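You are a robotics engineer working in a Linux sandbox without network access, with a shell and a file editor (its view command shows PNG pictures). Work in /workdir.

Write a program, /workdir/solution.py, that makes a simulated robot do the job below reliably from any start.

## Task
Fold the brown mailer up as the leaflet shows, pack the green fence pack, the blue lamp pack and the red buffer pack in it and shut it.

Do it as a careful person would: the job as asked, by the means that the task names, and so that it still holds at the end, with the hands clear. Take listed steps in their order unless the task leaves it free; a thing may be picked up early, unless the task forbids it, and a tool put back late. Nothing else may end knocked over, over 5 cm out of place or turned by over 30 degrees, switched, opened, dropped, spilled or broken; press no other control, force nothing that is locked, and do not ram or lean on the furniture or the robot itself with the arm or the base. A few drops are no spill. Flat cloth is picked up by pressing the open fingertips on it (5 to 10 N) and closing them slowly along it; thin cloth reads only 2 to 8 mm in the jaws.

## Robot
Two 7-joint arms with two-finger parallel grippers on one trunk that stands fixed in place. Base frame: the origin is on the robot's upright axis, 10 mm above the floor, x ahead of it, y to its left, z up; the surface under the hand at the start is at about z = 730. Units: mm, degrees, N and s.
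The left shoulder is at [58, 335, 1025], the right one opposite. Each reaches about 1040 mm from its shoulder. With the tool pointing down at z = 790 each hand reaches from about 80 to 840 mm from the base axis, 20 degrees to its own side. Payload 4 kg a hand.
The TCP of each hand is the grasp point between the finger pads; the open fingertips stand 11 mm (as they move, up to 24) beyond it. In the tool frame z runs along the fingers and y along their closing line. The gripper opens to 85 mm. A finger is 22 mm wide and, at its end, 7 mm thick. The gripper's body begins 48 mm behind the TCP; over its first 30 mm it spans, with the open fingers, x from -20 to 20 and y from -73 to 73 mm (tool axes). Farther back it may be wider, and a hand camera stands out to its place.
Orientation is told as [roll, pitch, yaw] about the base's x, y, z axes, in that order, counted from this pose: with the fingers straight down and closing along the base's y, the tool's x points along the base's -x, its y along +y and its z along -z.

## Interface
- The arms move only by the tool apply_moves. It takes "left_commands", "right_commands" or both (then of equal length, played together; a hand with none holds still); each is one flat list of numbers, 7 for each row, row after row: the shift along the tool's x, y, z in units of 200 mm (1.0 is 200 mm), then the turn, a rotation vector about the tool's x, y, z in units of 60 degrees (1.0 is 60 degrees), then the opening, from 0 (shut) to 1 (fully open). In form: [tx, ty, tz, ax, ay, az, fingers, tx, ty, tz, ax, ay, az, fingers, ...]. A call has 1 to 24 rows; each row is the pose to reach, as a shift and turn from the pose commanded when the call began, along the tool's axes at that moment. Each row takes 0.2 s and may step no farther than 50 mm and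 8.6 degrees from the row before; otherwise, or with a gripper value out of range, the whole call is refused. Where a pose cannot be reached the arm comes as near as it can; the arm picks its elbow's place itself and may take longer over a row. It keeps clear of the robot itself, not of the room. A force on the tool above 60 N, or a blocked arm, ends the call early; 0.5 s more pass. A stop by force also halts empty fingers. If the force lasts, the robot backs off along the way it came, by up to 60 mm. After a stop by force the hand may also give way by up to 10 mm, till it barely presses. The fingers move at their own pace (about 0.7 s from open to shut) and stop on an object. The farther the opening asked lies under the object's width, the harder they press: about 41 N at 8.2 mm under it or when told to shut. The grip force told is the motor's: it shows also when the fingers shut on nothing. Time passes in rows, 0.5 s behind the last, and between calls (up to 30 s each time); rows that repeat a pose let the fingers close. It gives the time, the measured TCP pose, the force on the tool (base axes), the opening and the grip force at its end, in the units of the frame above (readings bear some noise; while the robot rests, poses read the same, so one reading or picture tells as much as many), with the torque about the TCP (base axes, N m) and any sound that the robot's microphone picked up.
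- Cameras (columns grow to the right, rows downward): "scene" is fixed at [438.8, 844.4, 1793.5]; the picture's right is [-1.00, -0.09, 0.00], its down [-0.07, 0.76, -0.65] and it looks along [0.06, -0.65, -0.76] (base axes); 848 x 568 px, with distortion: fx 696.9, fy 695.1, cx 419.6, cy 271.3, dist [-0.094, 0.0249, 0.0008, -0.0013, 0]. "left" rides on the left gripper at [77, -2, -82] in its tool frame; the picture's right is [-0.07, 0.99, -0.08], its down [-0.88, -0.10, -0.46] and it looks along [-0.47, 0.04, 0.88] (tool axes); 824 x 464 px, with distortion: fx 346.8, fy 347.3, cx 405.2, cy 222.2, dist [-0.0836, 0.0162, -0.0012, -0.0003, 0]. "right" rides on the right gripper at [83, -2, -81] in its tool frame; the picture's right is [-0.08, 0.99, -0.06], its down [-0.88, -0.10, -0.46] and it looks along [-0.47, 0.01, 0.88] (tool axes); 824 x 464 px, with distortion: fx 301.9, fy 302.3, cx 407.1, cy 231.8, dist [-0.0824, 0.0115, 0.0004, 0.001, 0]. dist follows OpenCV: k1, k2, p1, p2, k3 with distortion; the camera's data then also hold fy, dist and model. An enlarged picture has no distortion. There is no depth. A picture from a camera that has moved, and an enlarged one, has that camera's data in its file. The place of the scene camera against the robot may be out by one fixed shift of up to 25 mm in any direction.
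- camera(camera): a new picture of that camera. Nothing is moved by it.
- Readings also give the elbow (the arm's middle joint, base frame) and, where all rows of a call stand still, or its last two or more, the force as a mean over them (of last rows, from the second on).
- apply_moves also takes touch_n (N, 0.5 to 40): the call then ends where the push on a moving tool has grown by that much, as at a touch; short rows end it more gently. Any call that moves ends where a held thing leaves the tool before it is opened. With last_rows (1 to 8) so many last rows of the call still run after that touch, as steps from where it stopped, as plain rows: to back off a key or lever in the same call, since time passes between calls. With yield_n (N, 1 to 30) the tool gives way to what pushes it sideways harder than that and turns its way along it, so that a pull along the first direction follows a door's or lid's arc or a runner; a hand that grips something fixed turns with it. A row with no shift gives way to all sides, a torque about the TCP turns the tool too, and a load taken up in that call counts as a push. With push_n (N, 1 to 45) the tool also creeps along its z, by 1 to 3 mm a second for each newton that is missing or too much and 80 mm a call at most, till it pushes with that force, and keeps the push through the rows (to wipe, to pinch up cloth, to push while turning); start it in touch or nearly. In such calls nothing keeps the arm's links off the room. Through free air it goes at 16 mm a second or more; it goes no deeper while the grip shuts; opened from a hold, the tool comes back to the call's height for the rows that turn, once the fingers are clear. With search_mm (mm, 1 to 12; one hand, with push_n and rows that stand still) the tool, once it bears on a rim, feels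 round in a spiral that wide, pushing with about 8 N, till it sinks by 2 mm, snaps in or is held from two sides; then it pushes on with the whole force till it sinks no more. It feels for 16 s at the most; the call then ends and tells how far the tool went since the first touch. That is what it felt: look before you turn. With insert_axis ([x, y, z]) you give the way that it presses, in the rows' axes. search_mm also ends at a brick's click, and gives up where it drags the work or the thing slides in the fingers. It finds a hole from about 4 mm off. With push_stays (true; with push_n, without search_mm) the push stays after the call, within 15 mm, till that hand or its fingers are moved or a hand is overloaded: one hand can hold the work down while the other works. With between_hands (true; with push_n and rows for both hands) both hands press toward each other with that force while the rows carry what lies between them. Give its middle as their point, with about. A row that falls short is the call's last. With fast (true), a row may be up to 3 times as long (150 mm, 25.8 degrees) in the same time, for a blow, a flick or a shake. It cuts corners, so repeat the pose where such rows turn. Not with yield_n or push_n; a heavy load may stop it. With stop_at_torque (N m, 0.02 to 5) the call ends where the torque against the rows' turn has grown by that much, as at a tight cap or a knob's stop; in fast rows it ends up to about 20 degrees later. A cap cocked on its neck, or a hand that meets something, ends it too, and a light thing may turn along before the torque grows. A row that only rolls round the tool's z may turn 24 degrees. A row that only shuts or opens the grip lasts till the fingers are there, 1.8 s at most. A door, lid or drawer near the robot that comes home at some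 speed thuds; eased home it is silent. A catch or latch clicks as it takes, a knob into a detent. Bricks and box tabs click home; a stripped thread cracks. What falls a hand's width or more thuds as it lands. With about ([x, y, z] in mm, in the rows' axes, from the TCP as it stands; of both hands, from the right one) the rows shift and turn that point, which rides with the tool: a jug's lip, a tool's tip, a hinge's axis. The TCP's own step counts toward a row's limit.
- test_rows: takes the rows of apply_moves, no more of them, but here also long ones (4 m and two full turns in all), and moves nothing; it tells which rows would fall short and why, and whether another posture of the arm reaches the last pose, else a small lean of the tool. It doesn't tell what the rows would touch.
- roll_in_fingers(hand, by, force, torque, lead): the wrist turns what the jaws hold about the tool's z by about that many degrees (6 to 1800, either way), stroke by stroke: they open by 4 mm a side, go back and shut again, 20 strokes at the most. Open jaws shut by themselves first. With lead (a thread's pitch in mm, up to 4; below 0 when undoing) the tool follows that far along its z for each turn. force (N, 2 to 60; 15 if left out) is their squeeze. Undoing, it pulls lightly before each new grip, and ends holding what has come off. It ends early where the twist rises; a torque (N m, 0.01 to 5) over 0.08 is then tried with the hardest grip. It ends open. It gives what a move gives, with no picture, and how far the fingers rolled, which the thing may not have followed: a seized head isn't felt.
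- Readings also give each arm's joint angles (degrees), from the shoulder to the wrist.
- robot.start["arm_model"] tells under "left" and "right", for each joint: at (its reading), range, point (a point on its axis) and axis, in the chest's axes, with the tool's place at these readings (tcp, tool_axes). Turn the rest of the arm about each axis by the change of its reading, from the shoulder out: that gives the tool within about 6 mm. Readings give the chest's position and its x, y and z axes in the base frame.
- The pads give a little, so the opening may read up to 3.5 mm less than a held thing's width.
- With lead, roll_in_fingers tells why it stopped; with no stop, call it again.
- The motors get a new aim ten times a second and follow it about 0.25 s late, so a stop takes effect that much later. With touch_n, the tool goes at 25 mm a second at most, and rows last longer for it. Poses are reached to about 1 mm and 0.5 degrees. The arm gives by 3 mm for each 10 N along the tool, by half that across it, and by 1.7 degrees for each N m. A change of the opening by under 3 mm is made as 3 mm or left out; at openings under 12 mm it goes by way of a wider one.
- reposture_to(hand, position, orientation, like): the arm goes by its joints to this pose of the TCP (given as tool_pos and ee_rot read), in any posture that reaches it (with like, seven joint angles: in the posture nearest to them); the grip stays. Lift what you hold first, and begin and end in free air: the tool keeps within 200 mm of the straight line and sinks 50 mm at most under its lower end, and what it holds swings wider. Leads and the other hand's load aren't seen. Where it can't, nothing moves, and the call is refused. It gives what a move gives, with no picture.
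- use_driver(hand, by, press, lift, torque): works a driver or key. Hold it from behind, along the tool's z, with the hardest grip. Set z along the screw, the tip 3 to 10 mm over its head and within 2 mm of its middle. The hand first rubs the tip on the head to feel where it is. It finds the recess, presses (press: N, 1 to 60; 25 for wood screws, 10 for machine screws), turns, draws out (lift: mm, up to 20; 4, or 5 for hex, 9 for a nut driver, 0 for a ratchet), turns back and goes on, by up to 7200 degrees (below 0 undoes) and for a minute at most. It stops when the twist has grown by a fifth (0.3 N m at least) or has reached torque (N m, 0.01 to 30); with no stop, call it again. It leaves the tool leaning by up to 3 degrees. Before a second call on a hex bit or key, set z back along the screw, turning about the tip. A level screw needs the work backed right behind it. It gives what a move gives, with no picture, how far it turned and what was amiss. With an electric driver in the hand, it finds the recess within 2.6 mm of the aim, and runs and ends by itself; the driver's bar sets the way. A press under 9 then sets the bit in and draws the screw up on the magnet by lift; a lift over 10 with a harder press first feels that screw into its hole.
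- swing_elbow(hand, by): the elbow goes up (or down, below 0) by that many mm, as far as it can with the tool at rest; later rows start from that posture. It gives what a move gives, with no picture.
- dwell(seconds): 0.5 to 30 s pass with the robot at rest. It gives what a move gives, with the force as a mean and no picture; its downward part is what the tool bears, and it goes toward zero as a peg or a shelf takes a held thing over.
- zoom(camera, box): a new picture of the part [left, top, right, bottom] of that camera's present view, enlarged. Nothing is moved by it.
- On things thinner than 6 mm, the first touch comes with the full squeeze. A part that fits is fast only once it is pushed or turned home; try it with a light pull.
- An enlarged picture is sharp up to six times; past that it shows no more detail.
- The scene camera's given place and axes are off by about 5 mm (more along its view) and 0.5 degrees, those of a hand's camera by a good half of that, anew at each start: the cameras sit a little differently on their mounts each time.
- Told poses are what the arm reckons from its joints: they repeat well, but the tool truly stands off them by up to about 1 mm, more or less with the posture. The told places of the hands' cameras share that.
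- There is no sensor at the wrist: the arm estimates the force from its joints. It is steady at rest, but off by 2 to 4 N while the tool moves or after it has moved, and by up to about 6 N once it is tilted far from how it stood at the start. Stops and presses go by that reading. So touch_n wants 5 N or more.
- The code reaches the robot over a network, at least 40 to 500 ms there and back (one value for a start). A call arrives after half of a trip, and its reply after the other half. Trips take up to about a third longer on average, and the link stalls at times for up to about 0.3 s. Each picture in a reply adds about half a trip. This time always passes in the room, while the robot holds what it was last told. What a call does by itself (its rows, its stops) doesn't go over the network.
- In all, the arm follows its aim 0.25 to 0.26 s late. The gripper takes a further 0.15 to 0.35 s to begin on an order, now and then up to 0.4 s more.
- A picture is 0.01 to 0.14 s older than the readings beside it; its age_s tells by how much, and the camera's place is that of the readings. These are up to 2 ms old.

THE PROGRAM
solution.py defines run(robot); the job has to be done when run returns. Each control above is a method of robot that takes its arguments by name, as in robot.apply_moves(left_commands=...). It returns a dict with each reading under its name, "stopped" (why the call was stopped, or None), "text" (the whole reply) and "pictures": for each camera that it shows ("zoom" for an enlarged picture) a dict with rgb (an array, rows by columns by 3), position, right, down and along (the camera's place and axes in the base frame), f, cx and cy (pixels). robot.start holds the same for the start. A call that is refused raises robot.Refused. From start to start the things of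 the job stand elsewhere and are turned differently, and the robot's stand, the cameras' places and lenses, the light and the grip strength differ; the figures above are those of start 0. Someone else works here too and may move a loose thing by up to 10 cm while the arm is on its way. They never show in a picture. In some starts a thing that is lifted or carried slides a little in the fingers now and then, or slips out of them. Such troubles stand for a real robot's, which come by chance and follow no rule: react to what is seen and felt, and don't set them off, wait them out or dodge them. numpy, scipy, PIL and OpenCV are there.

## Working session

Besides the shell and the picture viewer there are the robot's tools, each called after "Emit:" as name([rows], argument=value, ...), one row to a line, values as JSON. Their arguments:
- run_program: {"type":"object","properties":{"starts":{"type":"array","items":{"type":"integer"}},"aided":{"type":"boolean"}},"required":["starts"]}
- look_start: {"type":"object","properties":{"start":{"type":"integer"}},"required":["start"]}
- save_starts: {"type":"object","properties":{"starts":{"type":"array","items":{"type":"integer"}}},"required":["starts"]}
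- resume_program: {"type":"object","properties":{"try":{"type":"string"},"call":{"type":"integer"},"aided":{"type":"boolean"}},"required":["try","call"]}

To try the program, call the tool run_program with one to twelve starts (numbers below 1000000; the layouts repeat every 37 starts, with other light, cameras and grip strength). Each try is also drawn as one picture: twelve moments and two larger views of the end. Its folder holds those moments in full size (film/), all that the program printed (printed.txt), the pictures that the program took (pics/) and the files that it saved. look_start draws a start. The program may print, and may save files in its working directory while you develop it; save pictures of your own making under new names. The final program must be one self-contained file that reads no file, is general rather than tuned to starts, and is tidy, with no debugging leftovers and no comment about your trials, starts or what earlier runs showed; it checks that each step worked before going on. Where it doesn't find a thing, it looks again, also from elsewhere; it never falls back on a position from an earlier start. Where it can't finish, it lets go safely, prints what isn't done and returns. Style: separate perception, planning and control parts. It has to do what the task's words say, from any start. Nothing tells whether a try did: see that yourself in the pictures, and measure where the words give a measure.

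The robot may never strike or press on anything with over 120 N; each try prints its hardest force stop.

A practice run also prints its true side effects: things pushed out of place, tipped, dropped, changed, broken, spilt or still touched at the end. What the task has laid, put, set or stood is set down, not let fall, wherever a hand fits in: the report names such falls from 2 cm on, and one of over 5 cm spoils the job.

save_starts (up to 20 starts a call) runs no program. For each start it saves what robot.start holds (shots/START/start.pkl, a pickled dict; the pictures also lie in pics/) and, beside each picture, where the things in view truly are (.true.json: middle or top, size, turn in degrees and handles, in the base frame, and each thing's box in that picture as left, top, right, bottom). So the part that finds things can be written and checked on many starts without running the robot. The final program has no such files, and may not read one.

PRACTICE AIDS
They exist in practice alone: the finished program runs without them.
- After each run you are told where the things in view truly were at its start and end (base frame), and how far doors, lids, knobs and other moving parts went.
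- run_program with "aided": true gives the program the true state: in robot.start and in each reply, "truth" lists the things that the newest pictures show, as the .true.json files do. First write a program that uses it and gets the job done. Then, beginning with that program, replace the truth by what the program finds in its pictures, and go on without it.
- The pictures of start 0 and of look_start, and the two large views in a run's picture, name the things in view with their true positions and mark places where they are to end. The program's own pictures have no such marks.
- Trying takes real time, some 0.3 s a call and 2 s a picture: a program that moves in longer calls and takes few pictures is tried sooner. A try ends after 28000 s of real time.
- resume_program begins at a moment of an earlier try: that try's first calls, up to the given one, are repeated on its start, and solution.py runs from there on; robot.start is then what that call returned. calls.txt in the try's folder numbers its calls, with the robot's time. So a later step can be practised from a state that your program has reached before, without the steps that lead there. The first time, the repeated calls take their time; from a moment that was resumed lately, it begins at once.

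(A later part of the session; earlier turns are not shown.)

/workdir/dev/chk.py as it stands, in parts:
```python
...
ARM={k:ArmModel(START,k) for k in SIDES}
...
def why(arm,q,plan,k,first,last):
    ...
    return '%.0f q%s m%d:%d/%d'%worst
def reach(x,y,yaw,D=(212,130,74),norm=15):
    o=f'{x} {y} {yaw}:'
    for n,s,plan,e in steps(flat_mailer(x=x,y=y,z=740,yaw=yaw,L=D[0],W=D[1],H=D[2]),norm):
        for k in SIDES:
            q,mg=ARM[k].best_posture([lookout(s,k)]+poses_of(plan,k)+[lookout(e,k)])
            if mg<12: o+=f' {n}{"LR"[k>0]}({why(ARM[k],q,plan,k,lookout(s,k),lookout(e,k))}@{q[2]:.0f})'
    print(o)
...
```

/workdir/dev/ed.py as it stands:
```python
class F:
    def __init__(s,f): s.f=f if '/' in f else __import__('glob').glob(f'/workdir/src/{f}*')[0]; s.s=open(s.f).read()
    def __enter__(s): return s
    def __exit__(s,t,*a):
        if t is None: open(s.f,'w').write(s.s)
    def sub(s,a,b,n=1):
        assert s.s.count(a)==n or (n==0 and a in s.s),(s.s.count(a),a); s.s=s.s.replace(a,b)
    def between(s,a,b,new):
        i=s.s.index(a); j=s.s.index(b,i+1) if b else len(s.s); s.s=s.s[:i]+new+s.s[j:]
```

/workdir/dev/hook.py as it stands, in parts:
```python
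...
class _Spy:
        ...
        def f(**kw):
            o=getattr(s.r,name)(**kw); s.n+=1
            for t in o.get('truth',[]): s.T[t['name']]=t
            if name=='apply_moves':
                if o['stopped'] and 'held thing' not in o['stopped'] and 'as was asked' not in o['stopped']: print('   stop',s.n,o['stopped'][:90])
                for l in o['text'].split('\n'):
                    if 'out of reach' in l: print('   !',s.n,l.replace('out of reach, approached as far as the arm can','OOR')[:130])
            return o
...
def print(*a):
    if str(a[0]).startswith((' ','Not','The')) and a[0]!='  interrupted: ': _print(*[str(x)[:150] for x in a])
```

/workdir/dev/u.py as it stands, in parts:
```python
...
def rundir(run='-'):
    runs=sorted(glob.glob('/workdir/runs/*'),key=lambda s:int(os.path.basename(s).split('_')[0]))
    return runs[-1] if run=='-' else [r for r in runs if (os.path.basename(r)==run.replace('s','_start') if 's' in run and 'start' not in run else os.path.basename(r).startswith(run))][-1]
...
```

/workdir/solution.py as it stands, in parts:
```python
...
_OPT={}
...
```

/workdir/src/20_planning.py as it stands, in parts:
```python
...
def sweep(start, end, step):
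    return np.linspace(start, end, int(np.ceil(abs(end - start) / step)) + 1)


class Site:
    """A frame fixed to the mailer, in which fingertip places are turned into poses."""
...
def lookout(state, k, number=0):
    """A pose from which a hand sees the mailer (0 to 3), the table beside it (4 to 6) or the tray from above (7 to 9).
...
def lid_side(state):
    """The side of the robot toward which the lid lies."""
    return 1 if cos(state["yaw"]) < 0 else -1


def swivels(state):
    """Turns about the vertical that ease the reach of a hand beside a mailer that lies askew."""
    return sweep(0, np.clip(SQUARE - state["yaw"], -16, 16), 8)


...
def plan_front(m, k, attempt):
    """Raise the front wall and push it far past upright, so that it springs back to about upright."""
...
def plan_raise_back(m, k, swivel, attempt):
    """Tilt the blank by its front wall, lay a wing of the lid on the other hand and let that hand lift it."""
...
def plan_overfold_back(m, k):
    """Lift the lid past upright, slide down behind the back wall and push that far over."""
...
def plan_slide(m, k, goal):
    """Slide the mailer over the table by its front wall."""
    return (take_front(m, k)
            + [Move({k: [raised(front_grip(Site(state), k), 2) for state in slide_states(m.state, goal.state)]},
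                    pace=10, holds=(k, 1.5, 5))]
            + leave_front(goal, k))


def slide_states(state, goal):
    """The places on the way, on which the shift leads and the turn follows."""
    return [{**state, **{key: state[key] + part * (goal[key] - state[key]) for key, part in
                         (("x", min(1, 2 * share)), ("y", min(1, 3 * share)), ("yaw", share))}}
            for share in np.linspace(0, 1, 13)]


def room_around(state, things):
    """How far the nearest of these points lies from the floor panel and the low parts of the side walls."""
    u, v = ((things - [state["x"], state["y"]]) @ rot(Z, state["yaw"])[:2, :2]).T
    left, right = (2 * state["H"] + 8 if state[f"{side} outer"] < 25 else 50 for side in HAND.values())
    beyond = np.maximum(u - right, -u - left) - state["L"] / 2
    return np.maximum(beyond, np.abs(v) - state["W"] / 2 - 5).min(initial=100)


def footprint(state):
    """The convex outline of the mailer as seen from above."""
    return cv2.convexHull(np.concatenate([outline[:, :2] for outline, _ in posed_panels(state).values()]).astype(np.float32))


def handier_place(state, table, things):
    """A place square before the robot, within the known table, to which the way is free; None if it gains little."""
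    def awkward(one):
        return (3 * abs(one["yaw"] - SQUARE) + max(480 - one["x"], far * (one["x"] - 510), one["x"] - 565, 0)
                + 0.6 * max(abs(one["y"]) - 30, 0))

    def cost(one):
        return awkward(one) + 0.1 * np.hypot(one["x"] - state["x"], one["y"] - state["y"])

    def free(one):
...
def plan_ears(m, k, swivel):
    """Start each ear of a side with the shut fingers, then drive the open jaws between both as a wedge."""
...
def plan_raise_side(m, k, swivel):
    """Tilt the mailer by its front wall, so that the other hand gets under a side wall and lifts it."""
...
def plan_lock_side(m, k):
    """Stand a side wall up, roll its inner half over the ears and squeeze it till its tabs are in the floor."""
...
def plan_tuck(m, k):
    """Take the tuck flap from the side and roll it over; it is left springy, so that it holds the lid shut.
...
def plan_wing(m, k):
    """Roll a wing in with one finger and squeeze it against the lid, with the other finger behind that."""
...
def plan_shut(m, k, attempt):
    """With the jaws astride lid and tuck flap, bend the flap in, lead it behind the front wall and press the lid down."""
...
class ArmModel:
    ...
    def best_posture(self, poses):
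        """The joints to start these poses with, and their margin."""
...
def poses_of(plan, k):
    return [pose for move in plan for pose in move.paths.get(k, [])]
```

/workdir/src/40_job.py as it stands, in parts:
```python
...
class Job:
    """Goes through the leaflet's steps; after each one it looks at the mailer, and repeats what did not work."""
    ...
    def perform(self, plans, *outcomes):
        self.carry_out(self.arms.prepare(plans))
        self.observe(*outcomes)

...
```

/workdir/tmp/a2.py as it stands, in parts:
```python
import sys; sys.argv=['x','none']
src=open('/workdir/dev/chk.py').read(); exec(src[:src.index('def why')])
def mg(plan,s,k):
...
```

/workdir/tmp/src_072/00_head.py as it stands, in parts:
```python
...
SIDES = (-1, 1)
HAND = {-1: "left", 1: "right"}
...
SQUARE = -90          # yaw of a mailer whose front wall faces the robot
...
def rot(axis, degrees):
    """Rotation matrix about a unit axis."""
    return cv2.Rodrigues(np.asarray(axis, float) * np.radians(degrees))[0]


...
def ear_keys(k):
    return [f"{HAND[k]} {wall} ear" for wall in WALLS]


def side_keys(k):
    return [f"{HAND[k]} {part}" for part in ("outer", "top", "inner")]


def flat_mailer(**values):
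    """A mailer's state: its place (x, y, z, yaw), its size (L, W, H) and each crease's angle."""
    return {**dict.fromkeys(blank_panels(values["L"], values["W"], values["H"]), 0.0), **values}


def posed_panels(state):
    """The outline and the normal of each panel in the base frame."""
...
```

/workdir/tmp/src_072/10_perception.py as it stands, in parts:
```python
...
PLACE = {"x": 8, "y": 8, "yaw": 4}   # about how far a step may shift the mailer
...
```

View /workdir/tmp/a.png

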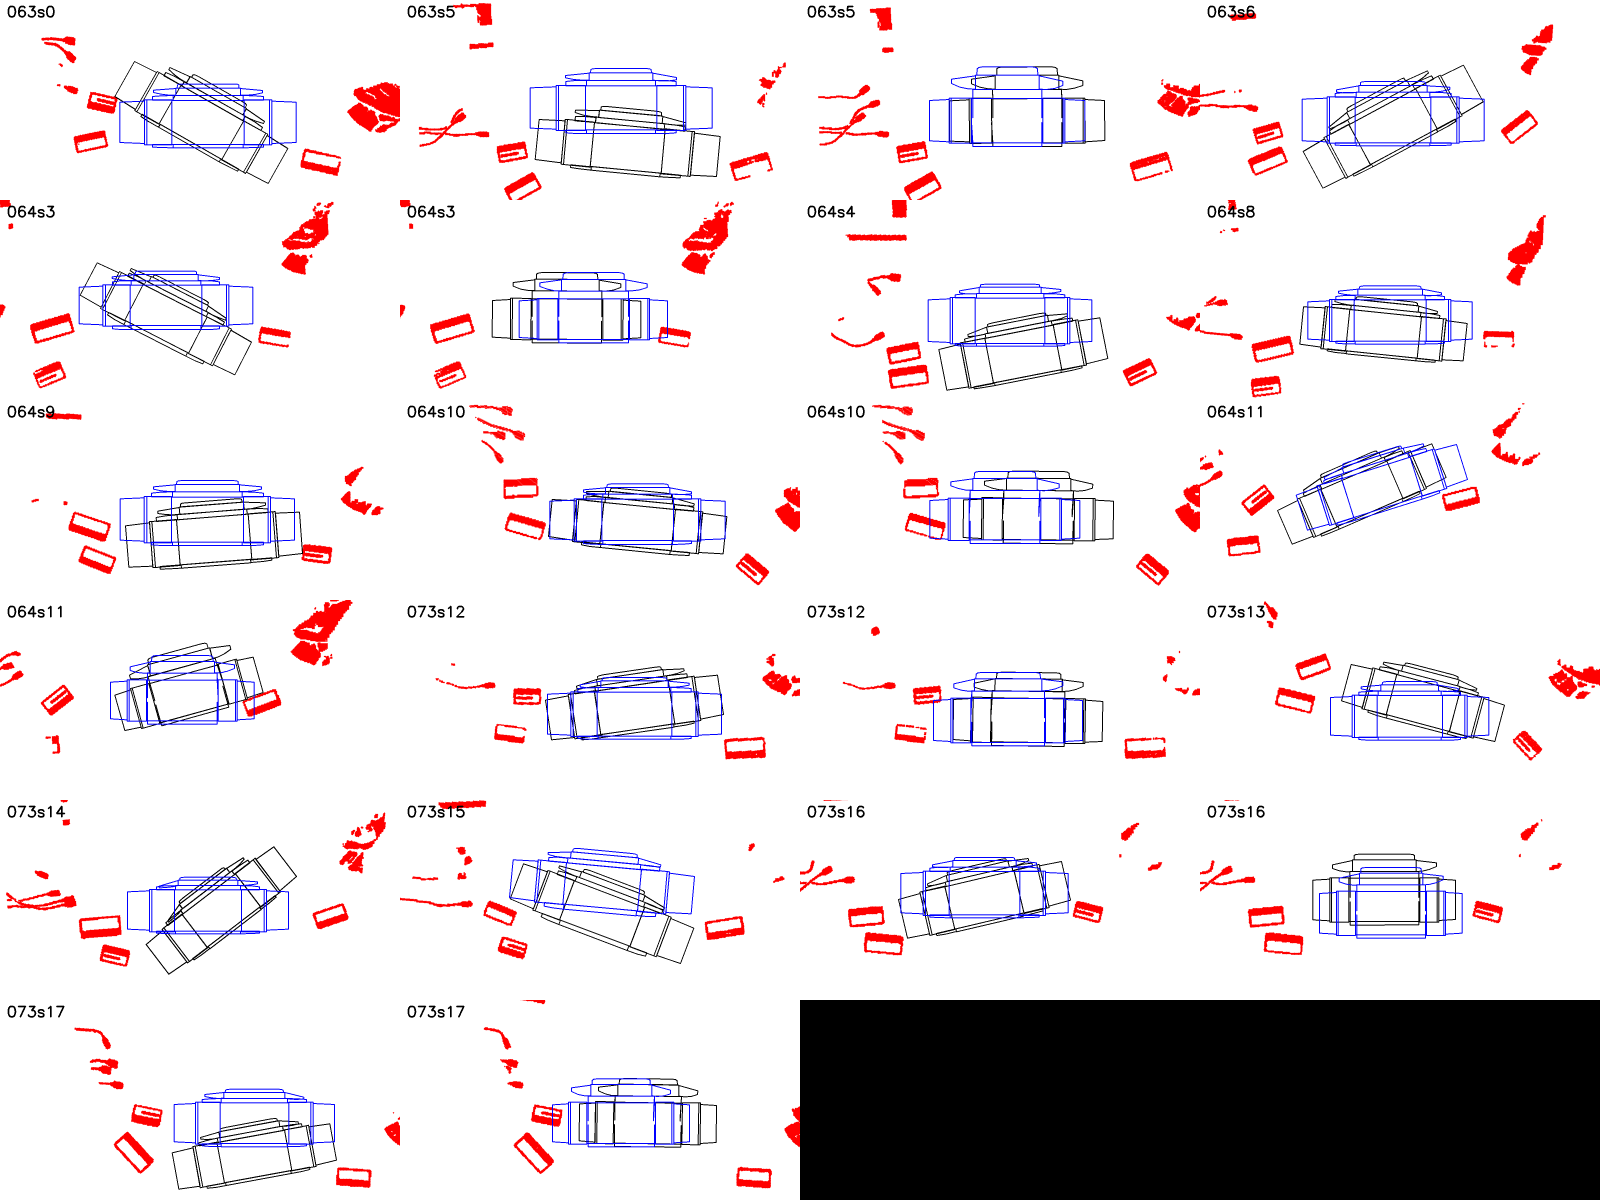

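```bash
cd /workdir && cat > tmp/e.py <<'E'
exec(open('/workdir/dev/ed.py').read())
with F('20') as f:
    f.sub('''        return awkward(one) + 0.1 * np.hypot(one["x"] - state["x"], one["y"] - state["y"])
''','''        cramped = np.interp(room_around(one, things), [-10, 10, 35], [45, 15, 0])
        return awkward(one) + cramped + 0.1 * np.hypot(one["x"] - state["x"], one["y"] - state["y"])
''')
E
python3 tmp/e.py; cat > dev/tplace.py <<'E'
"""random layouts: places chosen and the reach margins of all plans. tplace.py seed count"""
import sys; A=sys.argv[1:]; sys.argv=['x','none']
src=open('/workdir/dev/chk.py').read(); exec(src[:src.index('def reach')])
rng=np.random.default_rng(int(A[0]))
def best(plans,s,e=None):
    b=(-999,'')
    for i,p in enumerate(plans):
        r={k:ARM[k].best_posture([lookout(s,k)]+poses_of(p,k)+[lookout(s,k)]) for k in SIDES}; k=min(r,key=lambda k:r[k][1])
        if r[k][1]>=8: return r[k][1],''
        b=max(b,(r[k][1],'LR'[k>0]+why(ARM[k],r[k][0],p,k,lookout(s,k),lookout(s,k))))
    return b
def rect(x,y,yaw,l,w):
    t=np.linspace(-.5,.5,12); P=np.r_[np.c_[t*l,t*0+w/2],np.c_[t*l,t*0-w/2],np.c_[t*0+l/2,t*w],np.c_[t*0-l/2,t*w]]; return P@rot(Z,yaw)[:2,:2].T+[x,y]
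for n in range(int(A[1])):
    s=flat_mailer(x=rng.uniform(375,600),y=rng.uniform(-165,140),z=rng.uniform(730,745),yaw=-90+np.clip(rng.normal(0,26),-60,60),L=rng.uniform(196,228),W=rng.uniform(121,136),H=rng.uniform(66,81))
    table=footprint(s); things=[]
    for side in (1,1,-1):
        while 1:
            P=rect(s['x']+rng.uniform(-170,115),s['y']+side*rng.uniform(290,395),90+rng.normal(0,22),rng.uniform(80,115),50)
            if min(-cv2.pointPolygonTest(o[:,:2].astype(np.float32),p,True) for o,_ in posed_panels(s).values() for p in P.tolist())>10: things.append(P); break
    things=np.concatenate(things); o='%.0f %.0f %.0f H%.0f'%(s['x'],s['y'],s['yaw'],s['H']); bad=0
    def step(name,plans,**ch):
        global s,o,bad
        m,w=best(plans,s)
        if m<3: o+=f' {name}({w})'; bad=1
        s={**s,**ch}
    def square():
        global o
        g=handier_place(s,table,things); k=-lid_side(s)
        if g: step('slide',[plan_slide(Site(s),h,Site(g)) for h in (k,-k)],x=g['x'],y=g['y'],yaw=g['yaw']); o+=' >[%.0f %.0f %.0f]'%(s['x'],s['y'],s['yaw'])
    k=lid_side(s)
    step('front',[plan_front(Site(s),h,0) for h in (-k,k)],front=83)
    step('braise',[plan_raise_back(Site(s),h,sw,0) for sw in (0,-15,12,-30,22,32) for h in (k,-k)],back=45)
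    step('bover',[plan_overfold_back(Site(s),h) for h in (k,-k)],back=80,front=80); square()
    for k in SIDES: step('ears',[plan_ears(Site(s),k,w) for w in swivels(s)],**dict.fromkeys(ear_keys(k),88))
    for k in SIDES: step('sraise',[plan_raise_side(Site(s),k,w) for w in swivels(s)],**{HAND[k]+' outer':44})
    square()
    for k in rng.permutation(SIDES): step('lock',[plan_lock_side(Site(s),k)],**dict.fromkeys(side_keys(k),90),front=89,back=88)
    step('tuck',[plan_tuck(Site(s),k) for k in SIDES],tuck=62)
    for k in SIDES: step('wing',[plan_wing(Site(s),k)],**{HAND[k]+' wing':92})
    step('shut',[plan_shut(Site(s),k,0) for k in SIDES])
    if bad: print(o,flush=True)
E
export OMP_NUM_THREADS=1; (python3 dev/tplace.py 1 50 > tmp/o1 &  python3 dev/tplace.py 2 50 > tmp/o2; wait); cat tmp/o1 tmp/o2
```

```text
490 125 -124 H78 bover(R-64 qm m3:7/15) >[570 165 -101] >[510 45 -90]
412 -51 -78 H66 >[492 -31 -90] lock(R-1 qz m3:10/19) lock(L1 qz m4:10/19)
445 11 -101 H75 >[485 51 -90] lock(L-0 qz m3:10/19)
427 92 -146 H74 braise(R-12 q4 m13:10/11) bover(R-46 q5 m2:22/32) >[507 72 -90] >[507 32 -90]
486 131 -121 H80 bover(R-68 qm m3:6/15) >[426 31 -95] >[486 91 -90] lock(L2 q7 m3:10/19)
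589 -118 -98 H68 >[549 -58 -90] lock(R-1 qz m3:10/19) lock(L2 qz m4:10/19)
456 -136 -88 H67 >[496 -96 -90] >[496 -16 -90] lock(R-0 qz m3:10/19) lock(L1 qz m4:10/19)
479 105 -96 H67 >[499 65 -90] >[499 25 -90] lock(R0 qz m3:10/19) lock(L-1 qz m4:10/19)
437 3 -44 H80 braise(L3 q4 m13:10/11) bover(L-8 qm m2:9/31) >[497 3 -90]
531 89 -121 H69 bover(R-21 qm m3:6/15) >[491 29 -90] lock(R1 qz m3:10/19) lock(L-1 qz m4:10/19)
436 -78 -134 H77 bover(R-3 q4 m3:8/15) >[496 -38 -90]
419 -133 -95 H68 >[479 -113 -90] >[499 -33 -90] lock(L1 qz m3:10/19) lock(R-1 qz m4:10/19)
537 -45 -42 H80 bover(L-28 qm m3:6/15) >[497 -45 -90]
576 -37 -83 H66 >[516 -37 -90] lock(R-1 qz m3:10/19) lock(L1 qz m4:10/19)
527 -36 -75 H71 >[507 -36 -90] lock(R-2 qz m4:10/19)
415 -143 -65 H74 front(R3 q4 m7:0/4) >[555 -43 -90] >[495 -23 -90]
552 -55 -41 H75 bover(L-27 qm m3:6/15) >[512 -35 -90]
454 -48 -99 H69 >[494 -28 -90] lock(R-1 qz m3:10/19) lock(L1 qz m4:10/19)
383 -134 -33 H69 front(L-28 qe m7:0/4) braise(L-16 q4 m13:9/11) bover(L-274 qm m6:1/9) >[483 -114 -90] >[483 -14 -90] lock(R-0 qz m3:10/19) lock(L1 qz m4:10/19)
560 72 -102 H70 >[500 72 -90] >[500 32 -90] lock(L-1 qz m3:10/19)
556 -78 -76 H68 >[496 -18 -90] lock(L0 qz m3:10/19) lock(R-1 qz m4:10/19)
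447 60 -104 H67 >[487 20 -90] lock(R1 qz m3:10/19) lock(L-1 qz m4:10/19)
561 79 -111 H68 >[481 -1 -90] lock(R0 qz m3:10/19) lock(L0 qz m4:10/19)
400 124 -108 H79 front(R1 qe m7:0/4) ears(R-7 q4 m3:0/14) sraise(R-35 qm m0:2/8) sraise(R-2 q4 m8:5/7) >[500 44 -90]
522 -163 -114 H79 >[522 -123 -90] >[502 -103 -90] lock(R0 q7 m3:10/19)
409 -104 -88 H66 >[489 -44 -90] lock(L3 qz m3:10/19) lock(R-1 qz m4:10/19)
600 -74 -91 H75 bover(L-11 qm m2:8/29) >[520 -54 -90] lock(R-0 qm m8:0/8)
501 42 -125 H66 bover(R-20 qm m2:9/30) >[481 22 -102] >[481 22 -90] lock(R1 qz m3:10/19) lock(L-1 qz m4:10/19)
450 -24 -120 H69 bover(R-8 qm m3:6/15) >[490 -24 -90] lock(R-1 qz m3:10/19) lock(L1 qz m4:10/19)
590 39 -90 H68 >[510 19 -90] lock(L-1 qz m3:10/19) lock(R0 qz m4:10/19)
440 -92 -80 H71 >[500 -132 -90] >[500 -32 -90] lock(R-0 qz m3:10/19)
495 -146 -89 H75 >[475 -26 -90] lock(R0 qz m4:10/19)
480 43 -116 H80 bover(R-1 qm m2:23/30) >[480 23 -90]
581 -57 -135 H78 bover(R-18 qm m3:6/15) >[581 -37 -96] >[521 -77 -90] lock(R2 q7 m3:10/19)
434 -74 -150 H69 braise(R-9 q4 m13:10/11) bover(R-15 q4 m3:13/15) >[494 -14 -90] lock(R0 qz m3:10/19) lock(L1 qz m4:10/19)
487 46 -96 H67 >[487 26 -90] lock(L-1 qz m3:10/19) lock(R1 qz m4:10/19)
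400 -159 -118 H75 >[520 -79 -90] >[500 -59 -90] lock(R2 qm m8:0/8)
584 74 -110 H68 >[564 54 -90] >[504 -6 -90] lock(L-0 qz m3:10/19) lock(R-1 qz m4:10/19)
513 -78 -66 H74 >[473 -38 -78] >[493 -18 -90] lock(L2 qz m3:10/19) lock(R1 qz m4:10/19)
432 24 -94 H74 >[492 -16 -90] lock(R-0 qz m3:10/19) lock(L1 qz m4:10/19)
492 42 -77 H68 >[492 22 -90] lock(R1 qz m3:10/19) lock(L-1 qz m4:10/19)
592 136 -103 H67 >[532 136 -90] >[532 36 -90] lock(R1 qz m3:10/19) lock(L-1 qz m4:10/19)
520 -98 -131 H68 bover(R-3 qm m3:6/15) >[560 -18 -90] >[520 -58 -90] lock(R-0 qz m4:10/19)
475 51 -150 H77 braise(R-9 q4 m13:10/11) bover(R-35 q5 m2:22/32) >[495 31 -90]
481 94 -79 H69 >[481 74 -90] >[481 14 -90] lock(L0 qz m3:10/19) lock(R1 qz m4:10/19)
413 13 -116 H70 ears(R-12 q4 m2:4/5) sraise(R-43 qm m12:3/5) sraise(R-5 q4 m7:5/10) >[493 13 -90] lock(L-1 qz m3:10/19) lock(R-0 qz m4:10/19)
419 -149 -44 H76 front(L-4 qm m17:4/10) braise(L-2 qz m4:4/5) bover(L-16 q4 m6:0/9) >[479 -149 -90] >[499 -49 -90]
418 88 -84 H75 >[498 28 -90] lock(R1 qz m3:10/19) lock(L-0 qz m4:10/19)
599 -154 -140 H78 >[599 -134 -101] >[519 -194 -90] lock(R-1 qz m3:11/19) wing(R1 qm m4:2/15)
553 -153 -96 H80 >[513 -73 -90] lock(R2 q7 m4:10/19)
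548 -122 -63 H74 bover(L1 qm m3:6/15) >[588 -82 -90] >[508 -22 -90]
392 -118 -112 H68 >[492 -38 -90] lock(L1 qz m3:10/19) lock(R-2 qz m4:10/19)
492 -116 -82 H75 >[512 -96 -90] >[492 -16 -90] lock(R0 qz m3:10/19) lock(L1 qz m4:10/19)
431 16 -130 H75 bover(R-47 qm m2:9/30) >[491 16 -90] lock(R1 qm m8:0/8) lock(L-1 qz m4:10/19)
565 -120 -85 H70 >[505 -100 -90] >[505 -40 -90] lock(R-1 qz m4:10/19)
417 -91 -41 H79 front(L-6 qm m17:4/10) braise(L-6 q4 m13:10/11) bover(L-18 q4 m3:14/15) >[497 -51 -90]
433 -43 -86 H70 >[493 -23 -90] lock(R-1 qz m3:10/19) lock(L0 qm m8:1/9)
428 -94 -108 H67 >[488 -34 -90] lock(R-1 qz m3:10/19) lock(L1 qz m4:10/19)
533 49 -30 H76 bover(L-24 qm m3:6/15) >[553 9 -90] >[513 29 -90]
552 -141 -62 H71 bover(L-8 qm m3:6/15) >[572 -141 -90] >[512 -61 -90] lock(R-0 qm m12:0/4)
403 115 -132 H73 front(R-3 qm m17:4/10) braise(R-2 qz m4:4/5) bover(R-14 q4 m3:15/16) >[483 15 -90]
510 -105 -58 H73 bover(L-52 qm m2:9/30) >[550 -25 -90] >[510 -25 -90]
557 -132 -64 H76 bover(L0 qm m3:6/15) >[477 -32 -90]
414 -61 -117 H72 >[494 -61 -90] lock(R0 qm m8:1/9)
542 -95 -88 H67 >[502 -35 -90] lock(R-1 qz m3:10/19) lock(L1 qz m4:10/19)
400 -34 -125 H66 bover(R-1 q4 m3:8/15) >[480 -54 -90] lock(R-2 qz m3:10/19) lock(L3 qz m4:10/19)
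```

```bash
cd /workdir && cat > tmp/e.py <<'E'
exec(open('/workdir/dev/ed.py').read())
with F('20') as f:
    f.between('def handier_place(','def plan_ears(','''def handier_place(state, table, things):
    """A place square before the robot, within the known table, to which the way is free; None if it gains little."""
    def awkward(one):
        return (3 * abs(one["yaw"] - SQUARE) + max(480 - one["x"], far * (one["x"] - 510), one["x"] - 565, 0)
                + 0.6 * max(abs(one["y"]) - 30, 0))

    def cost(one):
        cramped = np.interp(room_around(one, things), [-30, 10, 35], [75, 15, 0])
        return awkward(one) + cramped + 0.1 * np.hypot(one["x"] - state["x"], one["y"] - state["y"])

    def free(one, room):
        floor = posed_panels(one)["floor"][0][:, :2].tolist()
        return room_around(one, things) >= room and all(cv2.pointPolygonTest(table, at, True) > -15 for at in floor)

    # While the side walls lie flat there is little room to turn, and the next steps can be done farther away, too.
    needed, far = min(10, room_around(state, things) - 2), 0.3 if state["left outer"] < 25 else 1
    places = sorted(({**state, "x": state["x"] + x, "y": state["y"] + y, "yaw": yaw} for x in range(-100, 141, 20)
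                     for y in range(-120, 121, 20) for yaw in sweep(SQUARE, state["yaw"], 6)), key=cost)
    # Only a mailer that is hemmed in at a very awkward place may nudge what lies beside it.
    for gain, room in ((20, needed), (70, needed - 30)):
        for place in places:
            if awkward(place) < awkward(state) - gain and all(free(one, room) for one in slide_states(state, place)[:0:-1]):
                return place
    return None


''')
E
python3 tmp/e.py; grep -n "def plan_ears" src/20_planning.py; cat dev/ed.py; cat >> dev/hook.py <<'E'
if 'place' in _OPT:
    _rb=Job.raise_back
    def _rb2(s,a):
        if not a:
            x,y,yaw=min((list(map(float,p.split(','))) for p in _OPT['place'].split('/')),key=lambda p:abs(p[0]-s.state['x']))[1:]; g={**s.state,'x':x,'y':y,'yaw':yaw}
            s.perform([plan_slide(Site(s.state),h,Site(g)) for h in SIDES],{k:g[k] for k in PLACE})
        _rb(s,a)
    Job.raise_back=_rb2
E
grep -h "^x=" $(python3 -c "
import sys; sys.path.insert(0,'dev')
from u import rundir
print(' '.join(rundir(r)+'/printed.txt' for r in ['063s0','063s5','063s6','064s3','064s4','064s8','064s9','064s10','064s11','073s12','073s13','073s14','073s15','073s16','073s17']))") | cut -d'[' -f1
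```

```text
308:def plan_ears(m, k, swivel):
class F:
    def __init__(s,f): s.f=f if '/' in f else __import__('glob').glob(f'/workdir/src/{f}*')[0]; s.s=open(s.f).read()
    def __enter__(s): return s
    def __exit__(s,t,*a):
        if t is None: open(s.f,'w').write(s.s)
    def sub(s,a,b,n=1):
        assert s.s.count(a)==n or (n==0 and a in s.s),(s.s.count(a),a); s.s=s.s.replace(a,b)
    def between(s,a,b,new):
        i=s.s.index(a); j=s.s.index(b,i+1) if b else len(s.s); s.s=s.s[:i]+new+s.s[j:]
x=479 y=-8 yaw=-121 L=217 W=132 H=76 
x=404 y=-86 yaw=-95 L=214 W=132 H=81 
x=467 y=24 yaw=-61 L=227 W=136 H=77 
x=484 y=87 yaw=-114 L=215 W=121 H=74 
x=387 y=-66 yaw=-79 L=209 W=136 H=68 
x=447 y=47 yaw=-96 L=217 W=124 H=67 
x=432 y=-37 yaw=-85 L=216 W=136 H=74 
x=470 y=-114 yaw=-95 L=215 W=124 H=75 
x=568 y=117 yaw=-67 L=215 W=122 H=70 
x=527 y=-101 yaw=-82 L=224 W=132 H=72 
x=537 y=-72 yaw=-105 L=196 W=124 H=67 
x=517 y=-63 yaw=-53 L=201 W=124 H=68 
x=508 y=-9 yaw=-111 L=226 W=124 H=78 
x=549 y=50 yaw=-76 L=213 W=130 H=70 
x=381 y=-164 yaw=-80 L=206 W=123 H=66 
```

```bash
cd /workdir && dev/mk scene=0
```

```text
(no output)
```

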